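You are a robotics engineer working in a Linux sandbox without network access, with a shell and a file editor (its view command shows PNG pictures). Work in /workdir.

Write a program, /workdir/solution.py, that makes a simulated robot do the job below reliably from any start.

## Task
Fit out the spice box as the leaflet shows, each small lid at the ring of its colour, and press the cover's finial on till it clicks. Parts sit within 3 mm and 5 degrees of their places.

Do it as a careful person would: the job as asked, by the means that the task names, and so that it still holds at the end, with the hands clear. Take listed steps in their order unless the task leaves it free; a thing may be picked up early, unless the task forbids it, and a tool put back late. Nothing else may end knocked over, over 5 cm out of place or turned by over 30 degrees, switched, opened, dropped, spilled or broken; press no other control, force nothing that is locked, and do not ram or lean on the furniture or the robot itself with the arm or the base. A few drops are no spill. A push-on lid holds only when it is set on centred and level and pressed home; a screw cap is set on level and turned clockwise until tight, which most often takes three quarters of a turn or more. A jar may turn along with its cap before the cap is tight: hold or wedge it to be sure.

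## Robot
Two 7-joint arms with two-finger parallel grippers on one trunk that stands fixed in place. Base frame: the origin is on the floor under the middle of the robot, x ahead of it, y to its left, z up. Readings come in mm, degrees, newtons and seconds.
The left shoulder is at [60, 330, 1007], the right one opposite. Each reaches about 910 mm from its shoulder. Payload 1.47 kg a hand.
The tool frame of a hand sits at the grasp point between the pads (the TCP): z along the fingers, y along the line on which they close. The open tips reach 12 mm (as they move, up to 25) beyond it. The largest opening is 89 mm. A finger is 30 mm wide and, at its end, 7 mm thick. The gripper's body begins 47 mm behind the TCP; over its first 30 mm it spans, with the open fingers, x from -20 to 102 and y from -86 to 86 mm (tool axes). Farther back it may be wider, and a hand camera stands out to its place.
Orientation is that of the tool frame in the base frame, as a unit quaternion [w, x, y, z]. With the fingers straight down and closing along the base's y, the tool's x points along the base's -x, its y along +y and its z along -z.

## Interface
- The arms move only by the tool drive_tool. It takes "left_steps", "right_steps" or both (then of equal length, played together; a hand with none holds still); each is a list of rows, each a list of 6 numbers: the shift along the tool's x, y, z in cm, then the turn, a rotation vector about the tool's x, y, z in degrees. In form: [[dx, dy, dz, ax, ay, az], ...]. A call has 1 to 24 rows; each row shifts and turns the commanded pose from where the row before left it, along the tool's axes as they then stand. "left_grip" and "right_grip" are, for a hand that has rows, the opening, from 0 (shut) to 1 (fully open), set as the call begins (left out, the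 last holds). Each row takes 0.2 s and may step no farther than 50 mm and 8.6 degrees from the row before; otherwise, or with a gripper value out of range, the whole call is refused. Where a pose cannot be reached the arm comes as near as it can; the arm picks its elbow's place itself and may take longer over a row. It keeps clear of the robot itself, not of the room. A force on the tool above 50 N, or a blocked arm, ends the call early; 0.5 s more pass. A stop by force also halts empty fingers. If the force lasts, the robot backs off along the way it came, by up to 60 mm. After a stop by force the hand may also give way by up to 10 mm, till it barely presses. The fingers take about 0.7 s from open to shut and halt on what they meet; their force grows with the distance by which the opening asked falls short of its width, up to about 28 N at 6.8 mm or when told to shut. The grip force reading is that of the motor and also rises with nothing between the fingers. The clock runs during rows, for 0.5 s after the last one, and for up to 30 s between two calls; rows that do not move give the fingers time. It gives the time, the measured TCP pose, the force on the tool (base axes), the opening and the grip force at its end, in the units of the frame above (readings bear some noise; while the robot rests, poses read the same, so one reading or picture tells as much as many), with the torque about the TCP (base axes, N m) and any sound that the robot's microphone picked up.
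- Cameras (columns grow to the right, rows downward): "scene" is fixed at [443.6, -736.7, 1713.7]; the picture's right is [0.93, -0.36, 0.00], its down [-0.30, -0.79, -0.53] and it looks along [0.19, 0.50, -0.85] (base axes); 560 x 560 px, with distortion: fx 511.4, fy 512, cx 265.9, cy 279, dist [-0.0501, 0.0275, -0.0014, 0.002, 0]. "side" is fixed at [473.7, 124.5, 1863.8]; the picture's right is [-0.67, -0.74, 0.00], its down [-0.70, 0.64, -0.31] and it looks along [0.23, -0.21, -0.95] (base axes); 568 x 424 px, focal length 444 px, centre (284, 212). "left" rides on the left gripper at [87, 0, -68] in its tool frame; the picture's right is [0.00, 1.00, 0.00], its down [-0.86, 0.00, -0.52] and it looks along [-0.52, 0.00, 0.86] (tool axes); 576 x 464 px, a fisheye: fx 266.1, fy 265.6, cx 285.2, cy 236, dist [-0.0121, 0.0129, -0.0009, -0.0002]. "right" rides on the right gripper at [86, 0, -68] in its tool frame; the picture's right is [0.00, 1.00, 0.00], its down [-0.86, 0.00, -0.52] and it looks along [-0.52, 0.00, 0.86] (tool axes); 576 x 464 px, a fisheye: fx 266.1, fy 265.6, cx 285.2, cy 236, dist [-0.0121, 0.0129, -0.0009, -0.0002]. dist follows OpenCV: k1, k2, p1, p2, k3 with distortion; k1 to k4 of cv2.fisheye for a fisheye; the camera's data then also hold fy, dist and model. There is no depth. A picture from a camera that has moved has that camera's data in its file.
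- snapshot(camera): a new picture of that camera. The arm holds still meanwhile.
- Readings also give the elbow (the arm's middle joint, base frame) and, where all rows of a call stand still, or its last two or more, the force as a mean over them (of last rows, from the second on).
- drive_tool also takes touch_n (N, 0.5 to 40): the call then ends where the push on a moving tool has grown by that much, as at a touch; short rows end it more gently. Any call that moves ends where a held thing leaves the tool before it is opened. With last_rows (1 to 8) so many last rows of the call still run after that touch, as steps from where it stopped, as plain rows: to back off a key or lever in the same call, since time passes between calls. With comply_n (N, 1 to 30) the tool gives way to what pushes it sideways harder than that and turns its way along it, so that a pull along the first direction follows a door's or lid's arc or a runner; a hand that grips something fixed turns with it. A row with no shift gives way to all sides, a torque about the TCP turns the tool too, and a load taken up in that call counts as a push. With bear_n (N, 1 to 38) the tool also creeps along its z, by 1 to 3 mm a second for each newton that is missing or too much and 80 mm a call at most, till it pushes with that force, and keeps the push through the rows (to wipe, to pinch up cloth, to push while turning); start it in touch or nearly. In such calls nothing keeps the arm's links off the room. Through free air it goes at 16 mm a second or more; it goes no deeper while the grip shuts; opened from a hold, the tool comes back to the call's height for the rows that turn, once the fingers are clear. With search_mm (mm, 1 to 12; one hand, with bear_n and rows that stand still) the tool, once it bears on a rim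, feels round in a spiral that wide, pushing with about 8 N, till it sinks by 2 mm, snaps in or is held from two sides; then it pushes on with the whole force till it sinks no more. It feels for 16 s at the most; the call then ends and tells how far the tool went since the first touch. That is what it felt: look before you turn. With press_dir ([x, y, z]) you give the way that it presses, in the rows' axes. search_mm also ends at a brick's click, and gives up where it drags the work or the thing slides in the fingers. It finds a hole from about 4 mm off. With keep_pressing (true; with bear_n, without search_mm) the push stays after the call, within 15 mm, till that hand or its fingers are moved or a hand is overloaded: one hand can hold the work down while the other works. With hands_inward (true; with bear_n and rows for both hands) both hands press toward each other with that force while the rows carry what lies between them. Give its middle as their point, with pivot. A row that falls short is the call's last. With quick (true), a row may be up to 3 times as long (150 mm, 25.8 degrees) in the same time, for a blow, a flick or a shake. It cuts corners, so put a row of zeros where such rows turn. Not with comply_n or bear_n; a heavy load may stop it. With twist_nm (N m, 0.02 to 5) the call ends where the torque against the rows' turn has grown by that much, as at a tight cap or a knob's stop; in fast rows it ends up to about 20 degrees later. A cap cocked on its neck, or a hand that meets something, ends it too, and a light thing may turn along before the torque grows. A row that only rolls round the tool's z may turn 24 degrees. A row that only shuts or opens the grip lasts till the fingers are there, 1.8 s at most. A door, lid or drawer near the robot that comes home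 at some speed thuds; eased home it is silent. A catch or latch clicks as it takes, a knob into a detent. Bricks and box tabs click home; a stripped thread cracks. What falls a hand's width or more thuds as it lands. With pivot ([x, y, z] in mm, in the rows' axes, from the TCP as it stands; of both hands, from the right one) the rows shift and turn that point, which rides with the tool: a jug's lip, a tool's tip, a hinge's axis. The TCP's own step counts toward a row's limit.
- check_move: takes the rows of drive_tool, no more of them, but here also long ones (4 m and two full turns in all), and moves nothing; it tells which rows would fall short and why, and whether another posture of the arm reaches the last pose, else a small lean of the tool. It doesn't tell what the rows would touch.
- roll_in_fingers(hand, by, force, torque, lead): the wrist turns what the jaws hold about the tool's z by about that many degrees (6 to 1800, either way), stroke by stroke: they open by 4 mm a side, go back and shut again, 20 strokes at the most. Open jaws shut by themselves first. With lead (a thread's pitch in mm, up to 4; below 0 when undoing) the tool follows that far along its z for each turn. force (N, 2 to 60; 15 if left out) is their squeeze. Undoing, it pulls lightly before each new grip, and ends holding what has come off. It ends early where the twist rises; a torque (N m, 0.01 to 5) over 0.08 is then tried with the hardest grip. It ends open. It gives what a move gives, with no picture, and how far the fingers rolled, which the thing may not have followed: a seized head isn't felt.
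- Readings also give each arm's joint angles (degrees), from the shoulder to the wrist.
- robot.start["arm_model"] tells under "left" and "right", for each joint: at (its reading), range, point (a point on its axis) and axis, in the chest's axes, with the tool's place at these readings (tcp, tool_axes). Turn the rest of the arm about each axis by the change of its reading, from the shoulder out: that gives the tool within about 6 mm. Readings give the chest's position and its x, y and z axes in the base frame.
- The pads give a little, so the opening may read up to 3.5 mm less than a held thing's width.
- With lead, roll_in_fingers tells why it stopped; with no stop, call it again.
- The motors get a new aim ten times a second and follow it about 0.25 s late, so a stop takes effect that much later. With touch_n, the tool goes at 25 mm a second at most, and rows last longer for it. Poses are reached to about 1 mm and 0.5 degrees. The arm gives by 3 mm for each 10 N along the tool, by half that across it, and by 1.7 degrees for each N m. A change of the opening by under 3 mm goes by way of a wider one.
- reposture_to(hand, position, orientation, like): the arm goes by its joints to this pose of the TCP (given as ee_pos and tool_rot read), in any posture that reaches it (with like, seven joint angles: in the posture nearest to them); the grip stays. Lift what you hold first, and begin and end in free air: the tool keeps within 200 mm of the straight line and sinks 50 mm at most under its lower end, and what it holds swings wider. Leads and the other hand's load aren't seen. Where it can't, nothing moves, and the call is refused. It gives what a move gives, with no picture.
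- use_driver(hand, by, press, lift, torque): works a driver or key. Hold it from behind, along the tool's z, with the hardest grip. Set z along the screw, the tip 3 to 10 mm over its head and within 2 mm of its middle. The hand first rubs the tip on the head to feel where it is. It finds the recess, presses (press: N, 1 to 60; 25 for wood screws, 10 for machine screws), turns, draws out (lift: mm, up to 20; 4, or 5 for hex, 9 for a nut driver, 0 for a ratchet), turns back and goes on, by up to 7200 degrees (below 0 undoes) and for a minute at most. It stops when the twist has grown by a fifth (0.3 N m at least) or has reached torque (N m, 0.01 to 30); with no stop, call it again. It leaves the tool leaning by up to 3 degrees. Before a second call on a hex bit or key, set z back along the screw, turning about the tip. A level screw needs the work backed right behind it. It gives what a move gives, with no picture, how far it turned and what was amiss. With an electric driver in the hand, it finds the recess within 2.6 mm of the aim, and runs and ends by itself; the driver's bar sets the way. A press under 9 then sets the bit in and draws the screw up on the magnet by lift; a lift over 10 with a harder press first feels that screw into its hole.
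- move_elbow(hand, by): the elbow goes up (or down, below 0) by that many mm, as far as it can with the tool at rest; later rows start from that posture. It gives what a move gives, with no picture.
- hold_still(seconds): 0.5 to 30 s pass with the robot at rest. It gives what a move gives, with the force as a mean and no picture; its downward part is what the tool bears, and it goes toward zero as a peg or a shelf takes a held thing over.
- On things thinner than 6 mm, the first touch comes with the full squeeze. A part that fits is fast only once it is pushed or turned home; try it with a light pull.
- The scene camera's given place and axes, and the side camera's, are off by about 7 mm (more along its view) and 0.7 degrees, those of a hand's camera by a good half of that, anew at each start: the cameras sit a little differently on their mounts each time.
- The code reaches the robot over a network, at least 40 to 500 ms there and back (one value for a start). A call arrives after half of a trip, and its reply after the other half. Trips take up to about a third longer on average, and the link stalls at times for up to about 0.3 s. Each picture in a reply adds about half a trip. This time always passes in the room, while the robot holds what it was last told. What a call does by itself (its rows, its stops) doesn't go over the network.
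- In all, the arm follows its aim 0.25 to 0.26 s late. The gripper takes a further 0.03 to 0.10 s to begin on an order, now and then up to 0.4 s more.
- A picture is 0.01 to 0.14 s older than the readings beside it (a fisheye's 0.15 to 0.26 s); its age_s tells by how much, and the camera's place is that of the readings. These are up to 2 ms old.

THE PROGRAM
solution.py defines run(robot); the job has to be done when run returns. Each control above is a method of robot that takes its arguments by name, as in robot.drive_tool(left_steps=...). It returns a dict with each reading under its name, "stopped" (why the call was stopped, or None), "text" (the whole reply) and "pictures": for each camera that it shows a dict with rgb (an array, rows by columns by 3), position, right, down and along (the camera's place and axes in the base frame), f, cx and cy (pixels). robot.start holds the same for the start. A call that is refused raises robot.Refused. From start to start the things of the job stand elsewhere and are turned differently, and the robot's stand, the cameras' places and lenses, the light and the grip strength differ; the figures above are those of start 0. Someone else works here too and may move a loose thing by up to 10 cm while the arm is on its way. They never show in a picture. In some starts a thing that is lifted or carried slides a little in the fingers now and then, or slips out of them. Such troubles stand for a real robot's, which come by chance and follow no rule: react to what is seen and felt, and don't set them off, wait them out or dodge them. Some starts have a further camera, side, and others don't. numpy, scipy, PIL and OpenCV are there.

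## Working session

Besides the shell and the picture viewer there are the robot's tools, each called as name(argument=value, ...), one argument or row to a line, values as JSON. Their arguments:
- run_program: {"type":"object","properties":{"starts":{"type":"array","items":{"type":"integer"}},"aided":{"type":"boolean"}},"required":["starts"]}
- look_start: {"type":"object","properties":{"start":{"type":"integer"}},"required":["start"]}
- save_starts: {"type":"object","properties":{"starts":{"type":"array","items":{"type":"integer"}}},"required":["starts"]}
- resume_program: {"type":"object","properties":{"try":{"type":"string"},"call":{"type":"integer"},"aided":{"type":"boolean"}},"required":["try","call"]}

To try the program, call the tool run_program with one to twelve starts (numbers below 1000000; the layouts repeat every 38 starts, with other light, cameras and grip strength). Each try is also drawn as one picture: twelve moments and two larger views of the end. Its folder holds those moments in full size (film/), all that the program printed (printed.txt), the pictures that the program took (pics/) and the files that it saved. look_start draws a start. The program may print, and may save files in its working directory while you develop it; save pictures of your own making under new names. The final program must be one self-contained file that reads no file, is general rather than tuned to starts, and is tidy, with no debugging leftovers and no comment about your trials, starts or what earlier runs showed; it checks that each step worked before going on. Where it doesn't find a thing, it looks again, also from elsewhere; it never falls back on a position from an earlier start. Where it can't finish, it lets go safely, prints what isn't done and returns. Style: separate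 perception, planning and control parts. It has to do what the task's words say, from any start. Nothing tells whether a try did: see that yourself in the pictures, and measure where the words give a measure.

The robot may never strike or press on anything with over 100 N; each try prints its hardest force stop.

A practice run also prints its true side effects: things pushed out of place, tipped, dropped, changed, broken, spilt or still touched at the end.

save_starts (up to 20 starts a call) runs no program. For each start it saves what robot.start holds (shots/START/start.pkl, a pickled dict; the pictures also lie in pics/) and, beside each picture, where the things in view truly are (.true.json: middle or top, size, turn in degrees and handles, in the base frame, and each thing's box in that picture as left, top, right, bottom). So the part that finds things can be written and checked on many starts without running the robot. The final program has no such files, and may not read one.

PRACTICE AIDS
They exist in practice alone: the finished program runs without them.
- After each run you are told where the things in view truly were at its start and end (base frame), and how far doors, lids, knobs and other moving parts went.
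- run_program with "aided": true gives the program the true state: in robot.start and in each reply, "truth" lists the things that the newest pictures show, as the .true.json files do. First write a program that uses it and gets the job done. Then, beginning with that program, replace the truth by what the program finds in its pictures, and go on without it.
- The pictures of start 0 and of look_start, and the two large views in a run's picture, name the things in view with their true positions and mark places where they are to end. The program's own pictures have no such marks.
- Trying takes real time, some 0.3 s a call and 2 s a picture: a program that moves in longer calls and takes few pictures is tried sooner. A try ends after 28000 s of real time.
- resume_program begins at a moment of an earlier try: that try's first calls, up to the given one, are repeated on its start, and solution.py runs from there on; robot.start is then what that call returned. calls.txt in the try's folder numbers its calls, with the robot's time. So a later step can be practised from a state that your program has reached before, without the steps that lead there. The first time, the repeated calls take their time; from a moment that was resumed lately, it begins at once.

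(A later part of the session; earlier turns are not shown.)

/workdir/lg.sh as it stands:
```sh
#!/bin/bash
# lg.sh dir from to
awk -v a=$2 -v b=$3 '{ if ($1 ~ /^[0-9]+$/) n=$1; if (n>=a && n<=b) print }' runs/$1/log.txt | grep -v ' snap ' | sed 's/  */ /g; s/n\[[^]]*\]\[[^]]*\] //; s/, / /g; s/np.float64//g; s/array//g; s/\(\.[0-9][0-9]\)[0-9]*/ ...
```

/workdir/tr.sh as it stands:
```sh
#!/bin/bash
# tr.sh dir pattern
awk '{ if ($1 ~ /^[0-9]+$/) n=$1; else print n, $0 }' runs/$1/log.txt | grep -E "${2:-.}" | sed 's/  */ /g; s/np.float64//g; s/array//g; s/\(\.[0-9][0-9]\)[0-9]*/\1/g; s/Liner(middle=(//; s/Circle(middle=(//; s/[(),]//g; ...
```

run_program(
  starts=[6,7,8,9,10,11,12,13],
  aided=true,
)

```text
start 6: the program ran to its end; ended at 1419 s after 890 calls; force stops 0; side effects: none; picture: runs/026_start6/film.png
truly, at the start (base frame, mm): spice box middle [770.0, -150.0, 755.0], turned -90.0 degrees; wooden liner middle [815.0, 147.0, 748.0], turned -56.0 degrees; spice cup middle [563.0, 251.0, 758.0], turned -96.0 degrees; white cup lid middle [669.0, -392.0, 753.0], turned -86.0 degrees; spice cup middle [586.0, 172.0, 758.0], turned -86.0 degrees; red cup lid middle [575.0, -475.0, 753.0], turned -89.0 degrees; spice cup middle [597.0, 103.0, 758.0], turned -99.0 degrees; orange cup lid middle [659.0, -551.0, 753.0], turned -92.0 degrees; spice cup middle [605.0, -85.0, 758.0], turned -119.0 degrees; yellow cup lid middle [615.0, -229.0, 753.0], turned -94.0 degrees; spice cup middle [631.0, 254.0, 758.0], turned -104.0 degrees; green cup lid middle [646.0, -478.0, 753.0], turned -72.0 degrees; spice cup middle [662.0, 158.0, 758.0], turned -90.0 degrees; blue cup lid middle [714.0, -636.0, 753.0], turned -53.0 degrees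; spice cup middle [589.0, 20.0, 758.0], turned -85.0 degrees; purple cup lid middle [580.0, -321.0, 753.0], turned -90.0 degrees
truly, at the end (base frame, mm): spice box middle [770.0, -150.0, 755.0], turned -90.0 degrees; wooden liner middle [768.0, -150.0, 752.0], turned -90.0 degrees; spice cup middle [701.0, -150.0, 762.0], turned -140.0 degrees; white cup lid middle [770.0, -150.0, 787.0], turned -66.0 degrees; spice cup middle [727.0, -97.0, 762.0], turned -109.0 degrees; red cup lid middle [830.0, -120.0, 787.0], turned -58.0 degrees; spice cup middle [784.0, -216.0, 762.0], turned -130.0 degrees; orange cup lid middle [785.0, -84.0, 787.0], turned -54.0 degrees; spice cup middle [830.0, -120.0, 762.0], turned -128.0 degrees; yellow cup lid middle [727.0, -96.0, 787.0], turned -85.0 degrees; spice cup middle [726.0, -204.0, 762.0], turned -138.0 degrees; green cup lid middle [702.0, -150.0, 787.0], turned -41.0 degrees; spice cup middle [769.0, -150.0, 762.0], turned -113.0 degrees; blue cup lid middle [727.0, -203.0, 790.0], turned -100.0 degrees; spice cup middle [784.0, -84.0, 762.0], turned -111.0 degrees; purple cup lid middle [785.0, -216.0, 787.0], turned -83.0 degrees
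real 1703 cpu 148 clock 1418.5 calls 890

start 7: the program ran to its end; ended at 3796 s after 1863 calls; force stops 0; side effects: none; picture: runs/026_start7/film.png
truly, at the start (base frame, mm): spice box middle [770.0, -150.0, 755.0], turned -90.0 degrees; wooden liner middle [805.0, 124.0, 748.0], turned -65.0 degrees; spice cup middle [588.0, 286.0, 758.0], turned -96.0 degrees; white cup lid middle [651.0, -391.0, 753.0], turned -95.0 degrees; spice cup middle [588.0, 180.0, 758.0], turned -105.0 degrees; red cup lid middle [587.0, -474.0, 753.0], turned -89.0 degrees; spice cup middle [599.0, 111.0, 758.0], turned -89.0 degrees; orange cup lid middle [673.0, -542.0, 753.0], turned -95.0 degrees; spice cup middle [591.0, -19.0, 758.0], turned -74.0 degrees; yellow cup lid middle [589.0, -314.0, 753.0], turned -76.0 degrees; spice cup middle [680.0, 293.0, 758.0], turned -106.0 degrees; green cup lid middle [666.0, -474.0, 753.0], turned -89.0 degrees; spice cup middle [662.0, 158.0, 758.0], turned -90.0 degrees; blue cup lid middle [583.0, -561.0, 753.0], turned -63.0 degrees; spice cup middle [662.0, 78.0, 758.0], turned -90.0 degrees; purple cup lid middle [581.0, -407.0, 753.0], turned -92.0 degrees
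truly, at the end (base frame, mm): spice box middle [766.0, -152.0, 755.0], turned -90.0 degrees; wooden liner middle [766.0, -152.0, 752.0], turned -89.0 degrees; spice cup middle [699.0, -153.0, 762.0], turned 155.0 degrees; white cup lid middle [767.0, -152.0, 787.0], turned -75.0 degrees; spice cup middle [724.0, -98.0, 762.0], turned -128.0 degrees; red cup lid middle [828.0, -121.0, 787.0], turned -59.0 degrees; spice cup middle [782.0, -217.0, 762.0], turned -122.0 degrees; spice cup middle [828.0, -181.0, 762.0], turned -45.0 degrees; yellow cup lid middle [724.0, -98.0, 787.0], turned -60.0 degrees; spice cup middle [725.0, -206.0, 762.0], turned -140.0 degrees; green cup lid middle [699.0, -153.0, 787.0], turned -63.0 degrees; spice cup middle [767.0, -152.0, 762.0], turned -109.0 degrees; blue cup lid middle [725.0, -207.0, 787.0], turned -28.0 degrees; spice cup middle [782.0, -86.0, 762.0], turned -115.0 degrees; purple cup lid middle [783.0, -217.0, 787.0], turned -73.0 degrees; spice cup middle [827.0, -121.0, 762.0], turned -101.0 degrees
Not done: finial; a part has slipped out of the fingers.
real 5888 cpu 580 clock 3796.2 calls 1863

start 8: the program ran to its end; ended at 1448 s after 907 calls; force stops 0; side effects: none; picture: runs/026_start8/film.png
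truly, at the start (base frame, mm): spice box middle [770.0, -150.0, 755.0], turned -90.0 degrees; wooden liner middle [833.0, 139.0, 748.0], turned -71.0 degrees; spice cup middle [584.0, 278.0, 758.0], turned -101.0 degrees; white cup lid middle [669.0, -382.0, 753.0], turned -94.0 degrees; spice cup middle [573.0, 165.0, 758.0], turned -69.0 degrees; red cup lid middle [564.0, -463.0, 753.0], turned -89.0 degrees; spice cup middle [572.0, 92.0, 758.0], turned -96.0 degrees; orange cup lid middle [665.0, -562.0, 753.0], turned -59.0 degrees; spice cup middle [586.0, -17.0, 758.0], turned -124.0 degrees; yellow cup lid middle [574.0, -234.0, 753.0], turned -100.0 degrees; spice cup middle [663.0, 260.0, 758.0], turned -95.0 degrees; green cup lid middle [658.0, -457.0, 753.0], turned -102.0 degrees; spice cup middle [665.0, 174.0, 758.0], turned -80.0 degrees; blue cup lid middle [579.0, -599.0, 753.0], turned -86.0 degrees; spice cup middle [667.0, 90.0, 758.0], turned -85.0 degrees; purple cup lid middle [573.0, -357.0, 753.0], turned -101.0 degrees
truly, at the end (base frame, mm): spice box middle [770.0, -150.0, 755.0], turned -90.0 degrees; wooden liner middle [769.0, -149.0, 752.0], turned -89.0 degrees; spice cup middle [701.0, -150.0, 762.0], turned -150.0 degrees; white cup lid middle [770.0, -149.0, 787.0], turned -75.0 degrees; spice cup middle [727.0, -96.0, 762.0], turned -94.0 degrees; red cup lid middle [832.0, -119.0, 787.0], turned -59.0 degrees; spice cup middle [786.0, -215.0, 762.0], turned -126.0 degrees; orange cup lid middle [785.0, -82.0, 787.0], turned -19.0 degrees; spice cup middle [832.0, -178.0, 762.0], turned -114.0 degrees; yellow cup lid middle [727.0, -96.0, 787.0], turned -31.0 degrees; spice cup middle [729.0, -204.0, 762.0], turned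 -102.0 degrees; green cup lid middle [701.0, -149.0, 787.0], turned -74.0 degrees; spice cup middle [770.0, -150.0, 762.0], turned -106.0 degrees; blue cup lid middle [729.0, -203.0, 787.0], turned -45.0 degrees; spice cup middle [785.0, -83.0, 762.0], turned -112.0 degrees; purple cup lid middle [786.0, -215.0, 787.0], turned -88.0 degrees
real 1758 cpu 222 clock 1448.2 calls 907

start 9: the program ran to its end; ended at 1775 s after 1076 calls; force stops 0; side effects: none; picture: runs/026_start9/film.png
truly, at the start (base frame, mm): spice box middle [777.0, -148.0, 755.0], turned -89.0 degrees; wooden liner middle [848.0, 121.0, 748.0], turned -60.0 degrees; spice cup middle [658.0, 326.0, 758.0], turned -82.0 degrees; white cup lid middle [662.0, -374.0, 753.0], turned -101.0 degrees; spice cup middle [564.0, 187.0, 758.0], turned -96.0 degrees; red cup lid middle [573.0, -479.0, 753.0], turned -93.0 degrees; spice cup middle [578.0, 115.0, 758.0], turned -113.0 degrees; orange cup lid middle [660.0, -556.0, 753.0], turned -88.0 degrees; spice cup middle [590.0, -12.0, 758.0], turned -103.0 degrees; yellow cup lid middle [593.0, -237.0, 753.0], turned -93.0 degrees; spice cup middle [655.0, 239.0, 758.0], turned -89.0 degrees; green cup lid middle [665.0, -456.0, 753.0], turned -77.0 degrees; spice cup middle [654.0, 160.0, 758.0], turned -80.0 degrees; blue cup lid middle [584.0, -556.0, 753.0], turned -94.0 degrees; spice cup middle [654.0, 64.0, 758.0], turned -84.0 degrees; purple cup lid middle [582.0, -366.0, 753.0], turned -99.0 degrees
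truly, at the end (base frame, mm): spice box middle [778.0, -148.0, 755.0], turned -89.0 degrees; wooden liner middle [778.0, -147.0, 752.0], turned -89.0 degrees; spice cup middle [710.0, -148.0, 762.0], turned -123.0 degrees; white cup lid middle [779.0, -146.0, 787.0], turned -83.0 degrees; spice cup middle [735.0, -94.0, 762.0], turned -124.0 degrees; red cup lid middle [839.0, -116.0, 787.0], turned -61.0 degrees; spice cup middle [795.0, -213.0, 762.0], turned -145.0 degrees; orange cup lid middle [791.0, -80.0, 787.0], turned -48.0 degrees; spice cup middle [840.0, -176.0, 762.0], turned -91.0 degrees; yellow cup lid middle [735.0, -94.0, 787.0], turned -84.0 degrees; spice cup middle [738.0, -201.0, 762.0], turned -121.0 degrees; green cup lid middle [711.0, -147.0, 787.0], turned -50.0 degrees; spice cup middle [779.0, -147.0, 762.0], turned -107.0 degrees; blue cup lid middle [738.0, -200.0, 787.0], turned -108.0 degrees; spice cup middle [791.0, -80.0, 762.0], turned -100.0 degrees; spice cup middle [839.0, -116.0, 762.0], turned -111.0 degrees
real 3163 cpu 342 clock 1775.3 calls 1076

start 10: the program ran to its end; ended at 3071 s after 1551 calls; force stops 0; side effects: none; picture: runs/026_start10/film.png
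truly, at the start (base frame, mm): spice box middle [749.0, -154.0, 755.0], turned -90.0 degrees; wooden liner middle [839.0, 90.0, 748.0], turned -75.0 degrees; spice cup middle [585.0, 278.0, 758.0], turned -79.0 degrees; white cup lid middle [687.0, -374.0, 753.0], turned -110.0 degrees; spice cup middle [571.0, 180.0, 758.0], turned -80.0 degrees; red cup lid middle [586.0, -476.0, 753.0], turned -65.0 degrees; spice cup middle [582.0, 101.0, 758.0], turned -85.0 degrees; orange cup lid middle [662.0, -534.0, 753.0], turned -76.0 degrees; spice cup middle [583.0, -17.0, 758.0], turned -75.0 degrees; yellow cup lid middle [592.0, -290.0, 753.0], turned -110.0 degrees; spice cup middle [724.0, 288.0, 758.0], turned -113.0 degrees; green cup lid middle [665.0, -460.0, 753.0], turned -101.0 degrees; spice cup middle [656.0, 150.0, 758.0], turned -79.0 degrees; blue cup lid middle [580.0, -590.0, 753.0], turned -88.0 degrees; spice cup middle [659.0, 64.0, 758.0], turned -98.0 degrees; purple cup lid middle [570.0, -375.0, 753.0], turned -97.0 degrees
truly, at the end (base frame, mm): spice box middle [749.0, -154.0, 755.0], turned -90.0 degrees; wooden liner middle [749.0, -155.0, 752.0], turned -89.0 degrees; spice cup middle [682.0, -157.0, 762.0], turned -121.0 degrees; white cup lid middle [750.0, -154.0, 787.0], turned -91.0 degrees; spice cup middle [706.0, -103.0, 762.0], turned -104.0 degrees; red cup lid middle [811.0, -124.0, 787.0], turned -34.0 degrees; spice cup middle [766.0, -221.0, 762.0], turned -116.0 degrees; orange cup lid middle [764.0, -88.0, 787.0], turned -38.0 degrees; spice cup middle [812.0, -183.0, 762.0], turned -64.0 degrees; yellow cup lid middle [706.0, -102.0, 787.0], turned -94.0 degrees; spice cup middle [709.0, -209.0, 762.0], turned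 -155.0 degrees; green cup lid middle [683.0, -157.0, 787.0], turned -73.0 degrees; spice cup middle [750.0, -154.0, 762.0], turned -105.0 degrees; blue cup lid middle [709.0, -209.0, 787.0], turned -71.0 degrees; spice cup middle [764.0, -88.0, 762.0], turned -35.0 degrees; purple cup lid middle [766.0, -221.0, 787.0], turned -83.0 degrees
real 4713 cpu 467 clock 3070.7 calls 1551

start 11: the program ran to its end; ended at 5722 s after 2423 calls; force stops 0; side effects: none; picture: runs/026_start11/film.png
truly, at the start (base frame, mm): spice box middle [770.0, -150.0, 755.0], turned -90.0 degrees; wooden liner middle [806.0, 122.0, 748.0], turned -65.0 degrees; spice cup middle [570.0, 271.0, 758.0], turned -70.0 degrees; white cup lid middle [675.0, -391.0, 753.0], turned -81.0 degrees; spice cup middle [569.0, 189.0, 758.0], turned -106.0 degrees; red cup lid middle [595.0, -467.0, 753.0], turned -90.0 degrees; spice cup middle [574.0, 106.0, 758.0], turned -85.0 degrees; orange cup lid middle [656.0, -542.0, 753.0], turned -89.0 degrees; spice cup middle [592.0, -15.0, 758.0], turned -81.0 degrees; yellow cup lid middle [585.0, -286.0, 753.0], turned -70.0 degrees; spice cup middle [674.0, 288.0, 758.0], turned -73.0 degrees; green cup lid middle [667.0, -469.0, 753.0], turned -82.0 degrees; spice cup middle [657.0, 165.0, 758.0], turned -84.0 degrees; blue cup lid middle [564.0, -551.0, 753.0], turned -83.0 degrees; spice cup middle [645.0, 92.0, 758.0], turned -82.0 degrees; purple cup lid middle [593.0, -384.0, 753.0], turned -73.0 degrees
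truly, at the end (base frame, mm): spice box middle [770.0, -151.0, 755.0], turned -90.0 degrees; wooden liner middle [770.0, -150.0, 752.0], turned -90.0 degrees; spice cup middle [701.0, -150.0, 762.0], turned -123.0 degrees; white cup lid middle [771.0, -151.0, 787.0], turned -60.0 degrees; spice cup middle [727.0, -97.0, 762.0], turned -130.0 degrees; red cup lid middle [831.0, -119.0, 787.0], turned -6.0 degrees; spice cup middle [786.0, -217.0, 762.0], turned 110.0 degrees; orange cup lid middle [785.0, -84.0, 787.0], turned -51.0 degrees; spice cup middle [832.0, -179.0, 762.0], turned -61.0 degrees; yellow cup lid middle [728.0, -96.0, 787.0], turned -56.0 degrees; spice cup middle [728.0, -204.0, 762.0], turned -121.0 degrees; green cup lid middle [701.0, -150.0, 787.0], turned -53.0 degrees; spice cup middle [771.0, -151.0, 762.0], turned -109.0 degrees; blue cup lid middle [729.0, -204.0, 787.0], turned -48.0 degrees; spice cup middle [785.0, -84.0, 762.0], turned -111.0 degrees; purple cup lid middle [786.0, -217.0, 787.0], turned -58.0 degrees
real 7999 cpu 846 clock 5721.9 calls 2423

start 12: the program did not end by itself; ended at 1694 s after 766 calls; force stops 0; side effects: none; picture: runs/026_start12/film.png
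truly, at the start (base frame, mm): spice box middle [770.0, -150.0, 755.0], turned -90.0 degrees; wooden liner middle [831.0, 157.0, 748.0], turned -65.0 degrees; spice cup middle [594.0, 279.0, 758.0], turned -111.0 degrees; white cup lid middle [653.0, -369.0, 753.0], turned -87.0 degrees; spice cup middle [589.0, 172.0, 758.0], turned -91.0 degrees; red cup lid middle [570.0, -460.0, 753.0], turned -95.0 degrees; spice cup middle [578.0, 108.0, 758.0], turned -85.0 degrees; orange cup lid middle [665.0, -564.0, 753.0], turned -75.0 degrees; spice cup middle [586.0, 18.0, 758.0], turned -80.0 degrees; yellow cup lid middle [573.0, -283.0, 753.0], turned -77.0 degrees; spice cup middle [662.0, 238.0, 758.0], turned -90.0 degrees; green cup lid middle [646.0, -475.0, 753.0], turned -82.0 degrees; spice cup middle [660.0, 157.0, 758.0], turned -97.0 degrees; blue cup lid middle [583.0, -589.0, 753.0], turned -104.0 degrees; spice cup middle [645.0, 92.0, 758.0], turned -89.0 degrees; purple cup lid middle [583.0, -386.0, 753.0], turned -106.0 degrees
truly, at the end (base frame, mm): spice box middle [770.0, -155.0, 755.0], turned -88.0 degrees; wooden liner middle [769.0, -156.0, 752.0], turned -87.0 degrees; spice cup middle [702.0, -159.0, 762.0], turned 49.0 degrees; white cup lid middle [653.0, -369.0, 753.0], turned -87.0 degrees; spice cup middle [725.0, -105.0, 762.0], turned -113.0 degrees; red cup lid middle [830.0, -123.0, 787.0], turned -66.0 degrees; spice cup middle [789.0, -221.0, 762.0], turned -113.0 degrees; orange cup lid middle [719.0, -190.0, 793.0], turned -44.0 degrees; spice cup middle [833.0, -182.0, 762.0], turned -71.0 degrees; yellow cup lid middle [570.0, -284.0, 753.0], turned -73.0 degrees; spice cup middle [731.0, -210.0, 762.0], turned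 -143.0 degrees; green cup lid middle [646.0, -475.0, 753.0], turned -82.0 degrees; spice cup middle [771.0, -155.0, 762.0], turned -121.0 degrees; blue cup lid middle [583.0, -589.0, 753.0], turned -104.0 degrees; spice cup middle [782.0, -89.0, 762.0], turned -114.0 degrees; purple cup lid middle [583.0, -386.0, 753.0], turned -106.0 degrees

start 13: the program ran to its end; ended at 1679 s after 1129 calls; force stops 0; side effects: none; picture: runs/026_start13/film.png
truly, at the start (base frame, mm): spice box middle [807.0, -150.0, 755.0], turned -89.0 degrees; wooden liner middle [857.0, 130.0, 748.0], turned -73.0 degrees; spice cup middle [606.0, 306.0, 758.0], turned -74.0 degrees; white cup lid middle [665.0, -379.0, 753.0], turned -89.0 degrees; spice cup middle [581.0, 164.0, 758.0], turned -95.0 degrees; red cup lid middle [591.0, -462.0, 753.0], turned -84.0 degrees; spice cup middle [568.0, 93.0, 758.0], turned -96.0 degrees; orange cup lid middle [657.0, -565.0, 753.0], turned -64.0 degrees; spice cup middle [583.0, -80.0, 758.0], turned -123.0 degrees; yellow cup lid middle [584.0, -287.0, 753.0], turned -80.0 degrees; spice cup middle [628.0, 231.0, 758.0], turned -91.0 degrees; green cup lid middle [670.0, -446.0, 753.0], turned -91.0 degrees; spice cup middle [688.0, 154.0, 758.0], turned -95.0 degrees; blue cup lid middle [569.0, -566.0, 753.0], turned -82.0 degrees; spice cup middle [567.0, 16.0, 758.0], turned -78.0 degrees; purple cup lid middle [588.0, -356.0, 753.0], turned -91.0 degrees
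truly, at the end (base frame, mm): spice box middle [807.0, -150.0, 755.0], turned -88.0 degrees; wooden liner middle [806.0, -149.0, 752.0], turned -88.0 degrees; spice cup middle [738.0, -152.0, 762.0], turned -109.0 degrees; white cup lid middle [806.0, -149.0, 787.0], turned -63.0 degrees; spice cup middle [762.0, -98.0, 762.0], turned -122.0 degrees; red cup lid middle [867.0, -116.0, 787.0], turned -55.0 degrees; spice cup middle [807.0, -149.0, 762.0], turned -129.0 degrees; orange cup lid middle [820.0, -83.0, 787.0], turned -24.0 degrees; spice cup middle [868.0, -176.0, 762.0], turned -139.0 degrees; yellow cup lid middle [762.0, -98.0, 787.0], turned -62.0 degrees; spice cup middle [767.0, -203.0, 762.0], turned -125.0 degrees; green cup lid middle [739.0, -151.0, 787.0], turned -63.0 degrees; spice cup middle [824.0, -215.0, 762.0], turned -124.0 degrees; blue cup lid middle [767.0, -203.0, 787.0], turned -47.0 degrees; spice cup middle [819.0, -83.0, 762.0], turned -99.0 degrees; purple cup lid middle [824.0, -215.0, 787.0], turned -79.0 degrees
Not done: finial; the cover is not seated.
real 3007 cpu 311 clock 1678.7 calls 1129
```

```bash
cd /workdir; cat > ev.sh <<'E'
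#!/bin/bash
# ev.sh dir [width]: the events of a run, in short
./tr.sh $1 'TROUBLE|stand up|strays|finial gap|DROP|Traceback|Error' 400 | sed -E 's/(strays [a-z]+ [-0-9.]+ \[[^]]*\] [-0-9]+ [-0-9]+)( [-0-9.]+)?.*/\1 |\2/; s/\.[0-9]*( |\])/\1/3g; s/TROUBLE [a-z_]+/T/; s/a part has slipped out of the fingers/slip/' | cut -c1-${2:-150}
E
chmod +x ev.sh; ls runs/026_start12; for s in 6 8 9 12 13; do echo == $s; ./ev.sh 026_start$s; done
```

```text
calls.txt
film
film.png
log.txt
pics
printed.txt
solution.py
== 6
322 T the right arm can't get to [826. -120. 825] 532.5
427 DROP lid [690.3 -250.3 850] 0.0
427 T slip [690.3 -250.3 850] 699.5
477 strays lid 1.02 [656. -281 753] 2 78 | 0.42
538 DROP lid [724.9 -203.2 852] 0.0
538 T slip [724.9 -203.2 852] 878.8
585 strays lid 0.97 [592. -220 753] 2 4 | 0.64
597 DROP lid [725.8 -203.5 827] 13.8
620 T the lid does not go home 998.7
667 DROP lid [645.3 -288.1 846] 0.1
667 T slip [645.3 -288.1 846] 1072.8
714 strays lid 0.84 [661. -342 753] 2 -72 | 0.45
774 DROP cover [803.2 -339.7 892] 0.0
774 T slip [803.2 -339.7 892] 1240.5
806 strays boss 0.7 [815. -377 800] 0 -179 | 0.33
881 finial gap -0.5 snap 0.74 False
== 8
242 DROP cup [723.2 -203.5 843] 0.1
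242 T slip [723.2 -203.5 843] 380.5
289 strays cup 0.68 [731. -204 771] 42 -19 | 0.43
304 strays cup 0.67 [732. -204 771] 43 -19 | 0.45
304 stand up cup [731.58 -203.93 770] 42 -18 0 right cost 5 w 46 z [0 -0 -0] x [0 -0 0] spot [600 -68 739] z [0 0 -0] x [0 0 0] left 0.0
313 DROP cup [588.7 -75.8 802] 0.3
313 T slip [588.7 -75.8 802] 521.5
363 strays cup 0.77 [583. -58 758] 1 -162 | 0.36
388 DROP cup [640.6 -131.5 845] 0.0
388 T slip [640.6 -131.5 845] 640.1
435 strays cup 0.77 [636. -87 758] 2 104 | 0.36
575 DROP lid [671.5 -115.6 854] 0.1
575 T slip [671.5 -115.6 854] 913.3
625 strays lid 0.59 [602. -87 753] 143 -25 | 0.52
637 strays lid 0.71 [604. -87 753] 134 -22 | 0.46
637 stand up lid [604.05 -87.25 753] 133 -22 0 right cost 17 w 47 z [-0 0 -0] x [0 -0 -0] spot [615 -57 739] z [0 0 -0] x [0 0 0] left 62.0
695 strays lid 1.05 [612. -59 752] 2 46 | 0.71
721 DROP lid [581.4 -573.7 835] 0.3
721 T slip [581.4 -573.7 835] 1169.9
774 strays lid 1.1 [574. -602 753] 1 -141 | 0.77
898 finial gap -0.31 snap 0.73 False
== 9
154 T the cup is not where it was 256.9
201 strays cup 0.82 [729. 60 758] 2 -143 | 0.34
213 DROP cup [787.8 -81.3 832] 0.1
213 T slip [787.8 -81.3 832] 346.8
372 DROP cup [631. 240. 844] 0.0
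372 T slip [631. 240. 844] 586.3
420 strays cup 0.84 [633. 292 758] 2 104 | 0.37
588 DROP lid [676.8 -214.1 852] 0.1
588 T slip [676.8 -214.1 852] 917.1
638 strays lid 0.7 [642. -244 753] 136 39 | 0.46
650 strays lid 0.61 [639. -246 752] 144 53 | 0.59
650 stand up lid [639.35 -245.82 752] 144 53 0 right cost 20 w 47 z [-0 -0 -0] x [0 0 -0] spot [630 -245 740] z [0 0 -0] x [0 0 0] left 72.0
708 strays lid 1.07 [608. -244 753] 3 20 | 0.39
717 DROP lid [680.2 -212.2 852] 0.0
717 T slip [680.2 -212.2 852] 1157.2
764 strays lid 0.82 [681. -215 763] 67 -141 | 0.75
776 strays lid 0.77 [680. -215 762] 43 -155 | 0.72
776 stand up lid [679.91 -214.88 761] 42 -154 0 right cost 1 w 14 z [0 0 -0] x [0 0 0] spot [615 -214 740] z [0 0 -0] x [0 0 0] left 0.0
834 strays lid 1.02 [614. -216 752] 1 106 | 0.23
915 DROP cover [824.8 -397.2 893] 0.1
915 T slip [824.8 -397.2 893] 1482.3
947 strays boss 0.73 [836. -412 800] 2 175 | 0.38
1015 DROP finial [557.1 -103. 882] 0.0
1015 T slip [557.1 -103. 882] 1628.3
1053 strays finial 0.71 [635. -42 755] 8 -45 | 0.58
1067 finial gap 1.5 snap 0.8 False
== 12
254 DROP cup [726.8 -206.8 847] 0.0
254 T slip [726.8 -206.8 847] 493.5
301 strays cup 0.51 [731. -204 772] 127 -168 | 0.43
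313 strays cup 0.49 [731. -204 773] 53 14 | 0.37
325 strays cup 0.44 [702. -151 765] 152 96 | 0.42
337 strays cup 0.56 [732. -204 772] 126 -167 | 0.48
355 strays cup 0.4 [731. -204 773] 54 15 | 0.38
367 strays cup 0.38 [699. -154 768] 134 124 | 0.37
415 strays cup 0.33 [540. -593 801] 88 -178 | 0.31
430 strays cup 0.31 [560. -385 782] 114 0 | 0.31
442 strays cup 0.53 [731. -204 772] 53 13 | 0.51
454 strays cup 0.45 [731. -204 772] 53 14 | 0.38
466 strays cup 0.38 [702. -152 767] 118 13 | 0.38
478 strays cup 0.33 [758. -63 768] 63 -47 | 0.28
491 strays cup 0.33 [756. 318 768] 35 2 | 0.31
504 strays cup 0.36 [776. -526 784] 98 70 | 0.34
516 strays cup 0.28 [773. -514 776] 102 -123 | 0.27
528 strays cup 0.32 [757. -282 803] 118 -105 | 0.3
540 strays cup 0.32 [732. -204 777] 160 -27 | 0.32
552 strays cup 0.34 [787. -35 769] 78 -94 | 0.32
565 strays cup 0.34 [940. 355 799] 43 -3 | 0.32
579 DROP cup [727.1 -200.6 817] 2.1
579 T slip [727.1 -200.6 817] 1352.7
626 strays cup 0.45 [603. -251 757] 179 143 | 0.38
719 DROP lid [718.2 -179.4 848] 0.0
719 T slip [718.2 -179.4 848] 1611.6
== 13
128 DROP cup [865.1 -120.7 845] 0.0
128 T slip [865.1 -120.7 845] 208.1
175 strays cup 0.76 [849. -123 778] 4 160 | 0.56
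187 strays cup 0.82 [848. -123 778] 0 175 | 0.35
187 stand up cup [847.59 -122.86 778] 0 175 0 right cost 1 w 46 z [0 0 -0] x [0 0 0] spot [660 -32 740] z [0 0 -0] x [0 0 0] left 0.0
245 strays cup 0.84 [660. -33 759] 1 -72 | 0.35
328 DROP cup [638.6 -4.7 843] 0.3
328 T slip [638.6 -4.7 843] 529.1
375 strays cup 0.92 [620. 35 758] 1 -159 | 0.37
453 DROP cup [661. -39.5 843] 0.0
453 T slip [661. -39.5 843] 712.1
500 strays cup 0.8 [656. 7 759] 4 87 | 0.37
507 T slip [653.3 6.2 847] 792.0
557 strays cup 0.88 [654. 9 759] 1 83 | 0.41
693 DROP lid [662.9 -377.3 838] 0.2
693 T slip [662.9 -377.3 838] 1056.2
740 strays lid 0.96 [666. -376 753] 1 104 | 0.4
791 T the lid does not go home 1191.1
873 DROP lid [672.5 -306.6 848] 0.0
873 T slip [672.5 -306.6 848] 1311.3
920 strays lid 0.91 [671. -364 753] 3 -14 | 0.3
980 T slip [835.7 -394.8 893] 1467.2
1012 strays boss 0.76 [843. -447 800] 0 149 | 0.36
1085 DROP finial [805.4 -148.5 881] 0.0
1085 T slip [805.4 -148.5 881] 1613.7
1093 T the cover is not seated 1621.4
1101 T the cover is not seated 1629.3
1109 T the cover is not seated 1638.1
1117 T the cover is not seated 1653.2
1125 T the cover is not seated 1668.2
```

```bash
cd /workdir && cat runs/026_start12/printed.txt | tail -5; tail -3 runs/026_start12/calls.txt | cut -c1-300; tail -4 runs/026_start12/log.txt | cut -c1-200; for s in 7 10; do echo == $s; ./ev.sh 026_start$s 130 | awk '/strays/ { if ($4+0<0.42) {n++; next} } {if (n) print "   ("n" weak)"; n=0; print}'; done
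```

```text
764 1690.8 s drive_tool
765 1692.7 s hold_still
766 1693.2 s snapshot
761 1686.4 r 7 {'grip': 1.0} [626.2, -105.1, 873.5] n[ 3.7 -0.5 -1.3][-0.   0.1 -0.2] F [0.6, 0.0, -0.3] o 88.7 0.0 [ 28  20  -2 126  26  -4 -22]  
763 snap right
764 1690.8 r 5 {'grip': 1.0} [583.4, -209.9, 873.7] n[ 3.6 -1.2  0.8][ 0.1 -0.1 -0.2] F [0.3, -0.1, 0.4] o 88.7 0.0 [ -8  12  24 146  16 -22 -16]  
766 snap right
== 7
44 T slip [763.1 144.9 819] 80.7
156 strays cup 0.85 [588. 285 758] 2 87 | 0.38
169 strays cup 0.88 [591. -19 758] 2 -106 | 0.37
182 strays cup 0.84 [599. 110 758] 2 96 | 0.36
194 strays cup 0.69 [682. 291 760] 8 128 | 0.38
206 strays cup 0.74 [589. 179 758] 4 127 | 0.35
218 strays cup 0.82 [662. 157 758] 2 69 | 0.42
234 strays cup 0.86 [662. -2 758] 2 -94 | 0.39
250 strays cup 0.83 [662. 78 757] 2 -100 | 0.41
257 T the cup is not where it was 441.9
304 strays cup 0.88 [747. 20 757] 0 -92 | 0.37
331 DROP cup [830.1 -179.1 844] 0.0
331 T slip [830.1 -179.1 844] 549.7
378 strays cup 0.79 [818. -189 776] 1 175 | 0.53
390 strays cup 0.84 [817. -188 777] 2 -82 | 0.38
390 stand up cup [817.39 -188.37 777] 1 -81 0 right cost 1 w 46 z [0 0 -0] x [0 0 0] spot [675 -293 739] z [0 0 -0] x [0 0 0] left
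448 strays cup 0.79 [676. -293 758] 2 -118 | 0.39
493 DROP cup [727.8 -226.7 844] 0.0
493 T slip [727.8 -226.7 844] 826.5
540 strays cup 0.77 [732. -202 771] 35 22 | 0.47
552 strays cup 0.47 [730. -202 774] 38 17 | 0.39
564 strays cup 0.43 [700. -150 767] 130 -173 | 0.38
   (1 weak)
588 strays cup 0.65 [730. -202 770] 39 19 | 0.49
600 strays cup 0.73 [732. -202 771] 35 20 | 0.37
600 stand up cup [731.86 -202.36 770] 35 20 0 right cost 3 w 46 z [0 -0 -1] x [0 0 0] spot [675 -292 739] z [0 0 -0] x [0 0 0] lef
658 strays cup 0.81 [673. -292 758] 0 144 | 0.38
683 T slip [670.4 103.3 842] 1168.2
731 strays cup 0.84 [662. 157 758] 1 -100 | 0.37
741 DROP cup [680.9 33.3 845] 0.2
741 T slip [680.9 33.3 845] 1259.1
792 strays cup 0.83 [673. 74 758] 1 29 | 0.37
800 T slip [699.4 -81.1 845] 1353.3
847 strays cup 0.84 [684. 24 758] 1 -92 | 0.36
922 DROP cup [604.8 162.1 835] 0.0
922 T slip [604.8 162.1 835] 1531.9
970 strays cup 0.58 [637. 253 762] 90 51 | 0.39
982 strays cup 0.6 [637. 252 763] 91 52 | 0.38
982 stand up cup [637.27 251.96 762] 90 51 0 left cost 3 w 46 z [-0 -0 -0] x [0 0 -0] spot [630 251 739] z [0 -0 -0] x [0 -0 0] le
1042 strays cup 0.86 [629. 252 758] 1 58 | 0.4
1138 T the lid does not go home 2009.9
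1206 T the lid does not go home 2158.9
1475 DROP finial [626.2 -105. 880] 0.0
1475 T slip [626.2 -105. 880] 2774.4
1513 strays finial 0.63 [670. -40 752] 148 139 | 0.52
1513 stand up finial [670.19 -39.67 752] 148 138 0 left cost 24 w 26 z [0 -0 -0] x [0 -0 0] spot [615 -39 739] z [-0 -0 -0] x [0 0
1523 DROP finial [645.6 -28.9 890] 0.0
1523 T slip [645.6 -28.9 890] 2898.6
1562 strays finial 0.65 [586. -8 753] 94 -27 | 0.56
1562 stand up finial [586.02 -8.15 752] 93 -26 0 left cost 9 w 26 z [-0 0 -1] x [0 -0 -0] spot [630 -8 739] z [0 -0 -0] x [0 -0 0]
1613 strays finial 0.73 [622. -3 755] 7 12 | 0.69
1626 finial gap 0.5 0.83 False
1632 finial gap -0.7 0.83 False
1636 finial gap -0.1 0.83 False
1642 finial gap -0.3 0.83 False
1647 finial gap -0.6 0.83 False
1652 finial gap -0.9 0.83 False
1652 T the finial does not click 3229.8
1699 strays finial 0.69 [616. -7 754] 15 -76 | 0.58
1699 stand up finial [616.37 -7.44 754] 14 -76 0 left cost 1 w 26 z [0 0 -0] x [0 -0 0] spot [630 -7 739] z [0 -0 -0] x [0 -0 0] l
1709 DROP finial [624.7 -2.9 801] 0.0
1709 T slip [624.7 -2.9 801] 3377.7
1751 strays finial 0.78 [650. 22 753] 179 -162 | 0.6
1751 stand up finial [649.6 22.18 752] 179 -162 0 right cost 33 w 26 z [0 0 -0] x [0 0 0] spot [630 22 739] z [0 -0 -0] x [-0 0 -0
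1760 DROP finial [640.1 18.9 880] 0.0
1760 T slip [640.1 18.9 880] 3513.0
1801 strays finial 0.8 [648. 22 753] 177 84 | 0.62
1801 stand up finial [648.28 21.89 753] 177 84 0 left cost 31 w 26 z [0 -0 -0] x [0 -0 0] spot [630 21 739] z [0 0 -0] x [-0 -0 -0
1849 strays finial 0.62 [629. 23 753] 89 76 | 0.4
1849 stand up finial [629.35 22.94 752] 89 76 0 left cost 9 w 26 z [-0 -0 -0] x [-0 -0 0] spot [630 22 739] z [0 0 -0] x [-0 -0 -0
1859 DROP finial [630.2 25.1 878] 0.1
1859 T slip [630.2 25.1 878] 3785.5
== 10
44 DROP liner [766.1 10.2 820] 0.0
44 T slip [766.1 10.2 820] 81.4
74 T the fingers missed the liner 130.7
185 strays cup 0.87 [583. -18 758] 1 -168 | 0.36
204 strays cup 0.72 [586. 278 758] 2 -166 | 0.35
216 strays cup 0.76 [583. 101 758] 1 -134 | 0.35
229 strays cup 0.85 [662. -3 758] 1 137 | 0.35
242 strays cup 0.73 [571. 180 758] 1 -73 | 0.35
254 strays cup 0.78 [658. 63 759] 3 53 | 0.34
266 strays cup 0.79 [656. 150 759] 1 -162 | 0.37
278 strays cup 0.81 [725. 288 758] 2 168 | 0.34
291 DROP cup [757.4 -137.9 842] 0.0
291 T slip [757.4 -137.9 842] 510.5
338 strays cup 0.81 [759. -137 777] 1 -56 | 0.54
350 strays cup 0.8 [759. -137 778] 3 -116 | 0.37
350 stand up cup [759.01 -137.1 777] 2 -116 0 right cost 1 w 46 z [0 0 -0] x [0 0 0] spot [735 12 739] z [0 0 -0] x [0 0 0] left 0
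408 strays cup 0.87 [737. 12 758] 1 -148 | 0.35
454 T slip [709.5 -98. 844] 801.7
501 strays cup 0.53 [707. -102 771] 46 -88 | 0.47
513 strays cup 0.69 [707. -102 772] 46 -89 | 0.51
513 stand up cup [706.59 -101.62 771] 46 -88 0 right cost 7 w 46 z [0 -0 -1] x [0 -1 0] spot [600 -71 739] z [0 0 -0] x [0 0 0] le
572 strays cup 0.86 [601. -70 758] 2 -133 | 0.36
584 DROP cup [762.7 -89.6 812] 0.0
584 T slip [762.7 -89.6 812] 1056.5
649 DROP cup [747.6 -154.1 816] 0.0
649 T slip [747.6 -154.1 816] 1162.3
696 DROP cup [581.7 133.7 836] 0.0
696 T slip [581.7 133.7 836] 1233.1
747 strays cup 0.77 [576. 174 758] 1 -66 | 0.34
784 DROP cup [662.1 -3.2 843] 0.2
784 T slip [662.1 -3.2 843] 1383.8
834 strays cup 0.86 [664. 27 758] 0 -138 | 0.42
864 T slip [592.4 206.2 844] 1509.0
912 strays cup 0.75 [592. 277 758] 1 -73 | 0.36
922 DROP cup [616.8 -41.6 846] 0.1
922 T slip [616.8 -41.6 846] 1605.3
972 strays cup 0.85 [612. 2 758] 0 -61 | 0.4
981 DROP cup [622.7 -162.9 843] 0.0
981 T slip [622.7 -162.9 843] 1699.6
1028 strays cup 0.73 [627. -103 759] 3 63 | 0.41
1040 DROP cup [679.2 -157. 816] 0.2
1040 T slip [679.2 -157. 816] 1845.2
1085 T the right arm can't get to [807. -125. 825] 1952.6
1244 DROP lid [616.7 -381. 843] 0.1
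1244 T slip [616.7 -381. 843] 2335.7
1291 strays lid 1.11 [611. -419 752] 0 -48 | 0.16
1318 T slip [629.4 -201.6 851] 2513.5
1365 strays lid 0.87 [666. -305 752] 3 -142 | 0.47
1491 DROP finial [587.8 -150.5 881] 0.0
1491 T slip [587.8 -150.5 881] 2921.7
1529 strays finial 0.78 [570. -146 753] 3 -79 | 0.6
1542 finial gap -0.48 snap 0.68 False
```

```bash
cd /workdir && for s in 11; do echo == $s; ./ev.sh 026_start$s 110 | awk '/strays/ { if ($4+0<0.45) {n++; next} } {if (n) print "   ("n" weak)"; n=0; print}' | grep -v 'T slip' | cut -c1-90; done
```

```text
== 11
147 DROP cup [705.3 -134.7 840] 0.2
194 strays cup 0.62 [656. -100 768] 49 157 | 0.45
206 strays cup 0.64 [654. -99 768] 46 158 | 0.31
206 stand up cup [653.99 -98.84 768] 45 157 0 left cost 0 w 46 z [0 -0 -0] x [0 -0 0] spot
269 strays cup 0.84 [617. -83 758] 0 -156 | 0.34
323 strays cup 0.83 [629. -69 758] 2 158 | 0.34
356 DROP cup [785. -85.4 845] 0.1
403 strays cup 0.76 [788. -86 770] 35 5 | 0.58
415 strays cup 0.75 [787. -85 772] 37 1 | 0.38
415 stand up cup [786.72 -84.86 771] 36 0 0 right cost 4 w 46 z [0 -0 -0] x [0 0 0] spot [
423 DROP cup [794.8 -82. 822] 0.0
470 strays cup 0.83 [789. -85 769] 26 10 | 0.54
482 strays cup 0.88 [788. -84 770] 25 6 | 0.37
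482 stand up cup [788.47 -84.38 769] 24 6 0 right cost 5 w 46 z [0 -0 -0] x [0 0 0] spot [
540 strays cup 0.8 [618. -69 758] 3 -134 | 0.35
569 T the fingers missed the cup 1071.7
619 strays cup 0.82 [598. 25 759] 2 109 | 0.38
628 DROP cup [717.1 -207.5 842] 0.1
675 strays cup 0.5 [702. -149 771] 142 -92 | 0.45
687 strays cup 0.8 [701. -150 771] 38 89 | 0.41
687 stand up cup [700.98 -150.24 771] 37 89 0 right cost 5 w 46 z [0 0 -1] x [0 1 0] spot 
745 strays cup 0.85 [617. -73 758] 2 117 | 0.36
755 DROP cup [729.7 -226. 845] 0.2
   (2 weak)
826 strays cup 0.6 [727. -204 772] 48 94 | 0.46
826 stand up cup [727.47 -203.67 772] 47 93 0 right cost 4 w 46 z [0 0 -1] x [-0 1 0] spot
884 strays cup 0.84 [614. -84 758] 1 -97 | 0.35
911 DROP cup [658.9 140.3 844] 0.0
959 strays cup 0.8 [655. 158 757] 3 108 | 0.49
1019 DROP cup [668.6 206.5 842] 0.0
1067 strays cup 0.84 [674. 264 758] 2 151 | 0.37
1077 DROP cup [668. 188.3 842] 0.0
1125 strays cup 0.84 [676. 237 758] 2 130 | 0.37
1187 strays cup 0.84 [673. 247 758] 1 -163 | 0.34
1197 DROP cup [669.6 121.5 841] 0.0
1248 strays cup 0.82 [676. 174 758] 1 -167 | 0.38
1258 DROP cup [672.5 172.6 842] 0.0
1309 strays cup 0.79 [668. 171 758] 4 101 | 0.37
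1338 DROP cup [598.7 106.5 838] 0.0
1386 strays cup 0.81 [592. 156 758] 1 83 | 0.4
1448 DROP lid [705.8 -258.5 844] 0.0
1495 strays lid 0.83 [704. -268 752] 133 -29 | 0.58
1507 strays lid 0.77 [704. -268 753] 132 -30 | 0.47
1507 stand up lid [703.74 -268.22 752] 131 -30 0 right cost 225 w 47 z [-0 0 -0] x [0 -0 -
1514 T the fingers missed the fallen lid 3335.2
1561 strays lid 0.8 [701. -273 752] 134 -10 | 0.53
1573 strays lid 0.8 [701. -273 752] 133 -5 | 0.48
1573 stand up lid [700.65 -273.24 752] 133 -5 0 right cost 39 w 47 z [-0 -0 -0] x [0 0 -0]
1631 strays lid 0.88 [718. -343 753] 4 -60 | -0.04
1753 strays lid 0.87 [668. -383 753] 4 117 | 0.55
1898 strays boss 0.73 [869. -473 799] 3 125 | 0.38
1925 DROP cover [833.1 -381.2 895] 0.0
1957 strays boss 0.75 [857. -423 800] 2 117 | 0.46
2014 strays boss 0.65 [801. -244 821] 11 -96 | 0.38
2026 strays boss 0.68 [801. -244 821] 12 -89 | 0.5
2026 stand up cover [801.23 -238.71 796] 12 -89 0 right cost 2 w 24 z [0 0 -0] x [0 0 0] s
2070 strays boss 0.71 [690. -390 799] 2 95 | 0.49
2142 DROP finial [768.1 -149. 883] 0.0
2180 strays finial 0.77 [604. -166 754] 145 21 | 0.56
2180 stand up finial [604.45 -165.57 754] 144 20 0 right cost 25 w 26 z [0 -0 -0] x [0 0 0
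2223 strays finial 0.65 [614. -178 752] 92 13 | 0.48
2223 stand up finial [613.99 -178.2 751] 92 13 0 right cost 12 w 26 z [0 0 -0] x [0 0 0] s
2266 strays finial 0.63 [622. -170 754] 84 19 | 0.5
2266 stand up finial [622.34 -169.77 754] 83 19 0 right cost 9 w 26 z [0 0 -0] x [0 0 0] s
2309 strays finial 0.66 [626. -183 754] 90 1 | 0.49
2309 stand up finial [626.34 -183.44 754] 89 1 0 right cost 9 w 26 z [0 0 -1] x [1 0 0] sp
2353 strays finial 0.67 [626. -185 752] 88 1 | 0.48
2353 stand up finial [625.89 -185.46 752] 88 1 0 right cost 9 w 26 z [0 0 -1] x [1 0 0] sp
2396 strays finial 0.72 [602. -192 753] 2 107 | 0.59
2411 finial gap 2.12 snap 0.81 False
```

```bash
cd /workdir && free -m; cat /sys/fs/cgroup/memory.max /sys/fs/cgroup/memory.events 2>/dev/null; df -h . | tail -1; du -sh runs; ./lg.sh 026_start6 316 323 200; echo; ./lg.sh 026_start10 1080 1086 200; echo; ./lg.sh 026_start13 765 792 170 | grep -v ' l 1'
```

```text
               total        used        free      shared  buff/cache   available
Mem:            3987         296        3772          13          84        3690
Swap:              0           0           0
/dev/vda        252G  3.4G   78G   5% /
1.8G	runs
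316 520.8 r 2 [572.8 -473.5 804.4] F [0.1 0.4 -0.4] o 39.5 0.0 [-53 31 50 137 51 -30 -55] 
317 522.7 r 6 {'touch_n': 4} [571.1 -471.7 781.6] F [-0.4 0.5 0.4] o 39.5 0.1 [-53 36 49 138 46 -35 -53] 
318 523.9 r 1 {'grip': 0.0} [571.0 -471.6 781.5] F [0.2 -0.3 0.0] o 14.3 28.3 [-53 37 49 138 46 -35 -53] 
319 529.1 r 22 [771.2 -133.8 853.7] F [-0.1 -0.2 0.5] o 14.3 28.0 [ 4 74 61 34 109 -52 -157] 
 # fit lid 0 15.33 Liner(middle=([ 769.74 -149.35 760.35]) notch=(0.81) score=0.46) target 0.82 [-0.19 -0.08 20. ]
322 532.5 r 7 [772.5 -134.2 853.6] F [-0.3 -0.2 -0.3] o 14.3 27.7 [ 4 76 66 31 104 -54 -158] {'right hand out of reac': 'row 1 (row 1: the arm is stretched; short by 19.0 mm and 0.0'}
 # TROUBLE fit_next the right arm can't get to [ 826. -120. 825.] 532.5
323 533.3 l 1 [434.5 519.7 1019.5] F [0.3 1.0 -0.1] o 88.6 0.0 [ -2 -37 -27 152 -24 28 9] 

1080 1938.6 r 6 {'touch_n': 4} [583.9 -474.8 781.3] F [-0.4 0.4 0.0] o 39.8 0.1 [-54 40 52 134 50 -36 -60] 
1081 1940.6 r 1 {'grip': 0.0} [583.4 -474.6 781.1] F [0.1 -0.8 0.8] o 14.6 23.8 [-54 40 51 133 51 -35 -61] 
1082 1946.6 r 22 [754.0 -140.4 852.5] F [-0.8 -0.3 0.3] o 14.6 24.1 [ -4 66 58 56 105 -47 -143] 
 # fit lid 0 15.37 Liner(middle=([ 749.73 -155.  759.57]) notch=(1.12) score=0.46) target 0.85 [ 0.11 -0.11 20. ]
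1085 1952.6 r 7 [772.1 -135.1 852.7] F [1.0 0.5 0.0] o 14.6 23.6 [ 6 77 66 28 105 -54 -160] {'right hand out of reac': 'row 2 (row 2: the arm is stretched; short by 17.0 mm and 0.0'}
 # TROUBLE fit_next the right arm can't get to [ 807. -125. 825.] 1952.6
1086 1954.3 l 1 [429.6 519.1 1019.5] F [-0.3 -0.2 0.3] o 88.8 0.0 [-41 -36 13 153 26 29 -28] 

765 1159.3 r 1 {'grip': 0.0} [580.4 -286.5 782.0] F [0.2 0.4 -0.2] o 14.5 26.7 [-16 27 28 143 26 -29 -28] 
766 1162.9 r 15 [705.9 -116.7 853.3] F [0.5 0.2 1.7] o 14.5 26.5 [ 31 33 -10 108 40 2 -33] 
 # fit lid 2 18.33 Liner(middle=([ 806.48 -148.9  760.54]) notch=(2.47) score=0.80) target 0.83 [-0.09 -0.33 20. ]
769 1166.7 r 7 [756.8 -98.9 825.7] F [0.5 0.0 -0.5] o 14.5 27.0 [ 31 45 -11 93 38 6 -30] 
770 1167.7 r 2 [757.7 -99.3 826.6] F [0.0 0.3 0.8] o 14.5 26.7 [ 31 45 -11 93 38 6 -29] 
771 1169.1 r 4 {'touch_n': 5} [758.6 -99.9 818.9] F [-0.6 0.1 0.4] o 14.5 27.3 [ 30 46 -10 93 38 4 -30] row 4 (right hand): the force on the tool changed by as much as wa
 # gap 2.91 [ 0.71 -0.87 2.91]
772 1170.0 r 2 [757.5 -98.6 825.4] F [-0.6 0.3 -0.6] o 14.5 26.7 [ 31 45 -11 93 38 6 -29] 
773 1171.0 r 2 [759.0 -98.9 825.9] F [-0.1 -0.1 -0.8] o 14.5 27.6 [ 31 45 -12 93 37 6 -28] 
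774 1172.0 r 2 [758.6 -98.5 826.6] F [-0.7 -1.0 -0.5] o 14.5 27.2 [ 31 45 -11 92 37 6 -29] 
775 1173.0 r 2 [758.0 -99.6 825.2] F [0.5 -0.4 -0.8] o 14.5 26.9 [ 30 45 -11 93 38 5 -29] 
776 1174.4 r 4 {'touch_n': 5} [757.6 -98.0 818.9] F [-0.2 -0.3 0.8] o 14.5 27.1 [ 30 46 -10 93 38 4 -30] row 4 (right hand): the force on the tool changed by as much as w
 # gap 2.91 [-0.29 1.03 2.91]
777 1175.3 r 2 [759.6 -99.5 827.0] F [-0.3 -0.5 -1.4] o 14.5 26.8 [ 31 45 -12 92 37 6 -28] 
778 1176.3 r 2 [758.8 -99.5 825.9] F [-0.4 -0.1 -0.6] o 14.5 27.0 [ 30 45 -10 93 37 6 -30] 
779 1177.3 r 2 [759.3 -98.2 826.1] F [-0.8 -0.3 -0.3] o 14.5 27.2 [ 31 46 -12 92 37 6 -28] 
780 1178.2 r 2 [758.8 -99.4 825.6] F [-0.3 -0.3 0.0] o 14.5 26.6 [ 31 45 -12 92 37 6 -28] 
781 1179.7 r 4 {'touch_n': 5} [760.4 -99.1 819.0] F [-0.6 -0.1 1.1] o 14.5 26.7 [ 30 46 -10 92 37 5 -29] row 4 (right hand): the force on the tool changed by as much as w
 # gap 3.01 [ 2.51 -0.07 3.01]
782 1180.8 r 2 [756.6 -98.6 824.7] F [0.3 0.5 -0.9] o 14.5 26.9 [ 31 45 -11 93 37 6 -28] 
783 1182.3 r 4 {'touch_n': 5} [757.7 -99.9 818.9] F [-0.7 0.4 1.0] o 14.5 26.9 [ 30 46 -10 93 37 4 -29] row 4 (right hand): the force on the tool changed by as much as wa
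 # gap 2.91 [-0.19 -0.87 2.91]
784 1183.4 r 2 [757.8 -96.7 825.8] F [0.3 -0.4 0.1] o 14.5 26.7 [ 31 45 -11 93 37 6 -28] 
785 1184.3 r 2 [757.8 -96.9 825.9] F [-0.3 -1.1 0.2] o 14.5 26.5 [ 31 45 -11 93 36 6 -28] 
786 1185.4 r 2 [757.6 -98.6 826.5] F [0.3 -0.3 -0.2] o 14.5 26.9 [ 30 45 -10 93 37 5 -29] 
787 1186.3 r 2 [757.9 -97.1 825.4] F [-0.5 -0.1 -0.2] o 14.5 26.9 [ 31 45 -12 93 36 6 -28] 
788 1187.8 r 4 {'touch_n': 5} [758.7 -98.0 819.1] F [-0.7 0.2 0.4] o 14.5 27.0 [ 30 46 -10 92 37 5 -28] row 4 (right hand): the force on the tool changed by as much as wa
 # gap 3.11 [0.81 1.03 3.11]
789 1188.8 r 2 [757.9 -101.3 825.2] F [0.4 -0.3 -0.1] o 14.5 27.2 [ 30 45 -11 93 36 6 -28] 
790 1189.7 r 2 [757.9 -100.5 826.0] F [0.2 -0.7 1.1] o 14.5 26.7 [ 29 45 -10 93 36 5 -29] 
791 1191.1 r 4 {'touch_n': 5} [759.0 -99.8 819.0] F [0.2 0.0 -0.3] o 14.5 26.8 [ 30 46 -10 93 36 4 -28] row 4 (right hand): the force on the tool changed by as much as wa
 # gap 3.01 [ 1.11 -0.77 3.01]
 # TROUBLE fit_next the lid does not go home 1191.1
```

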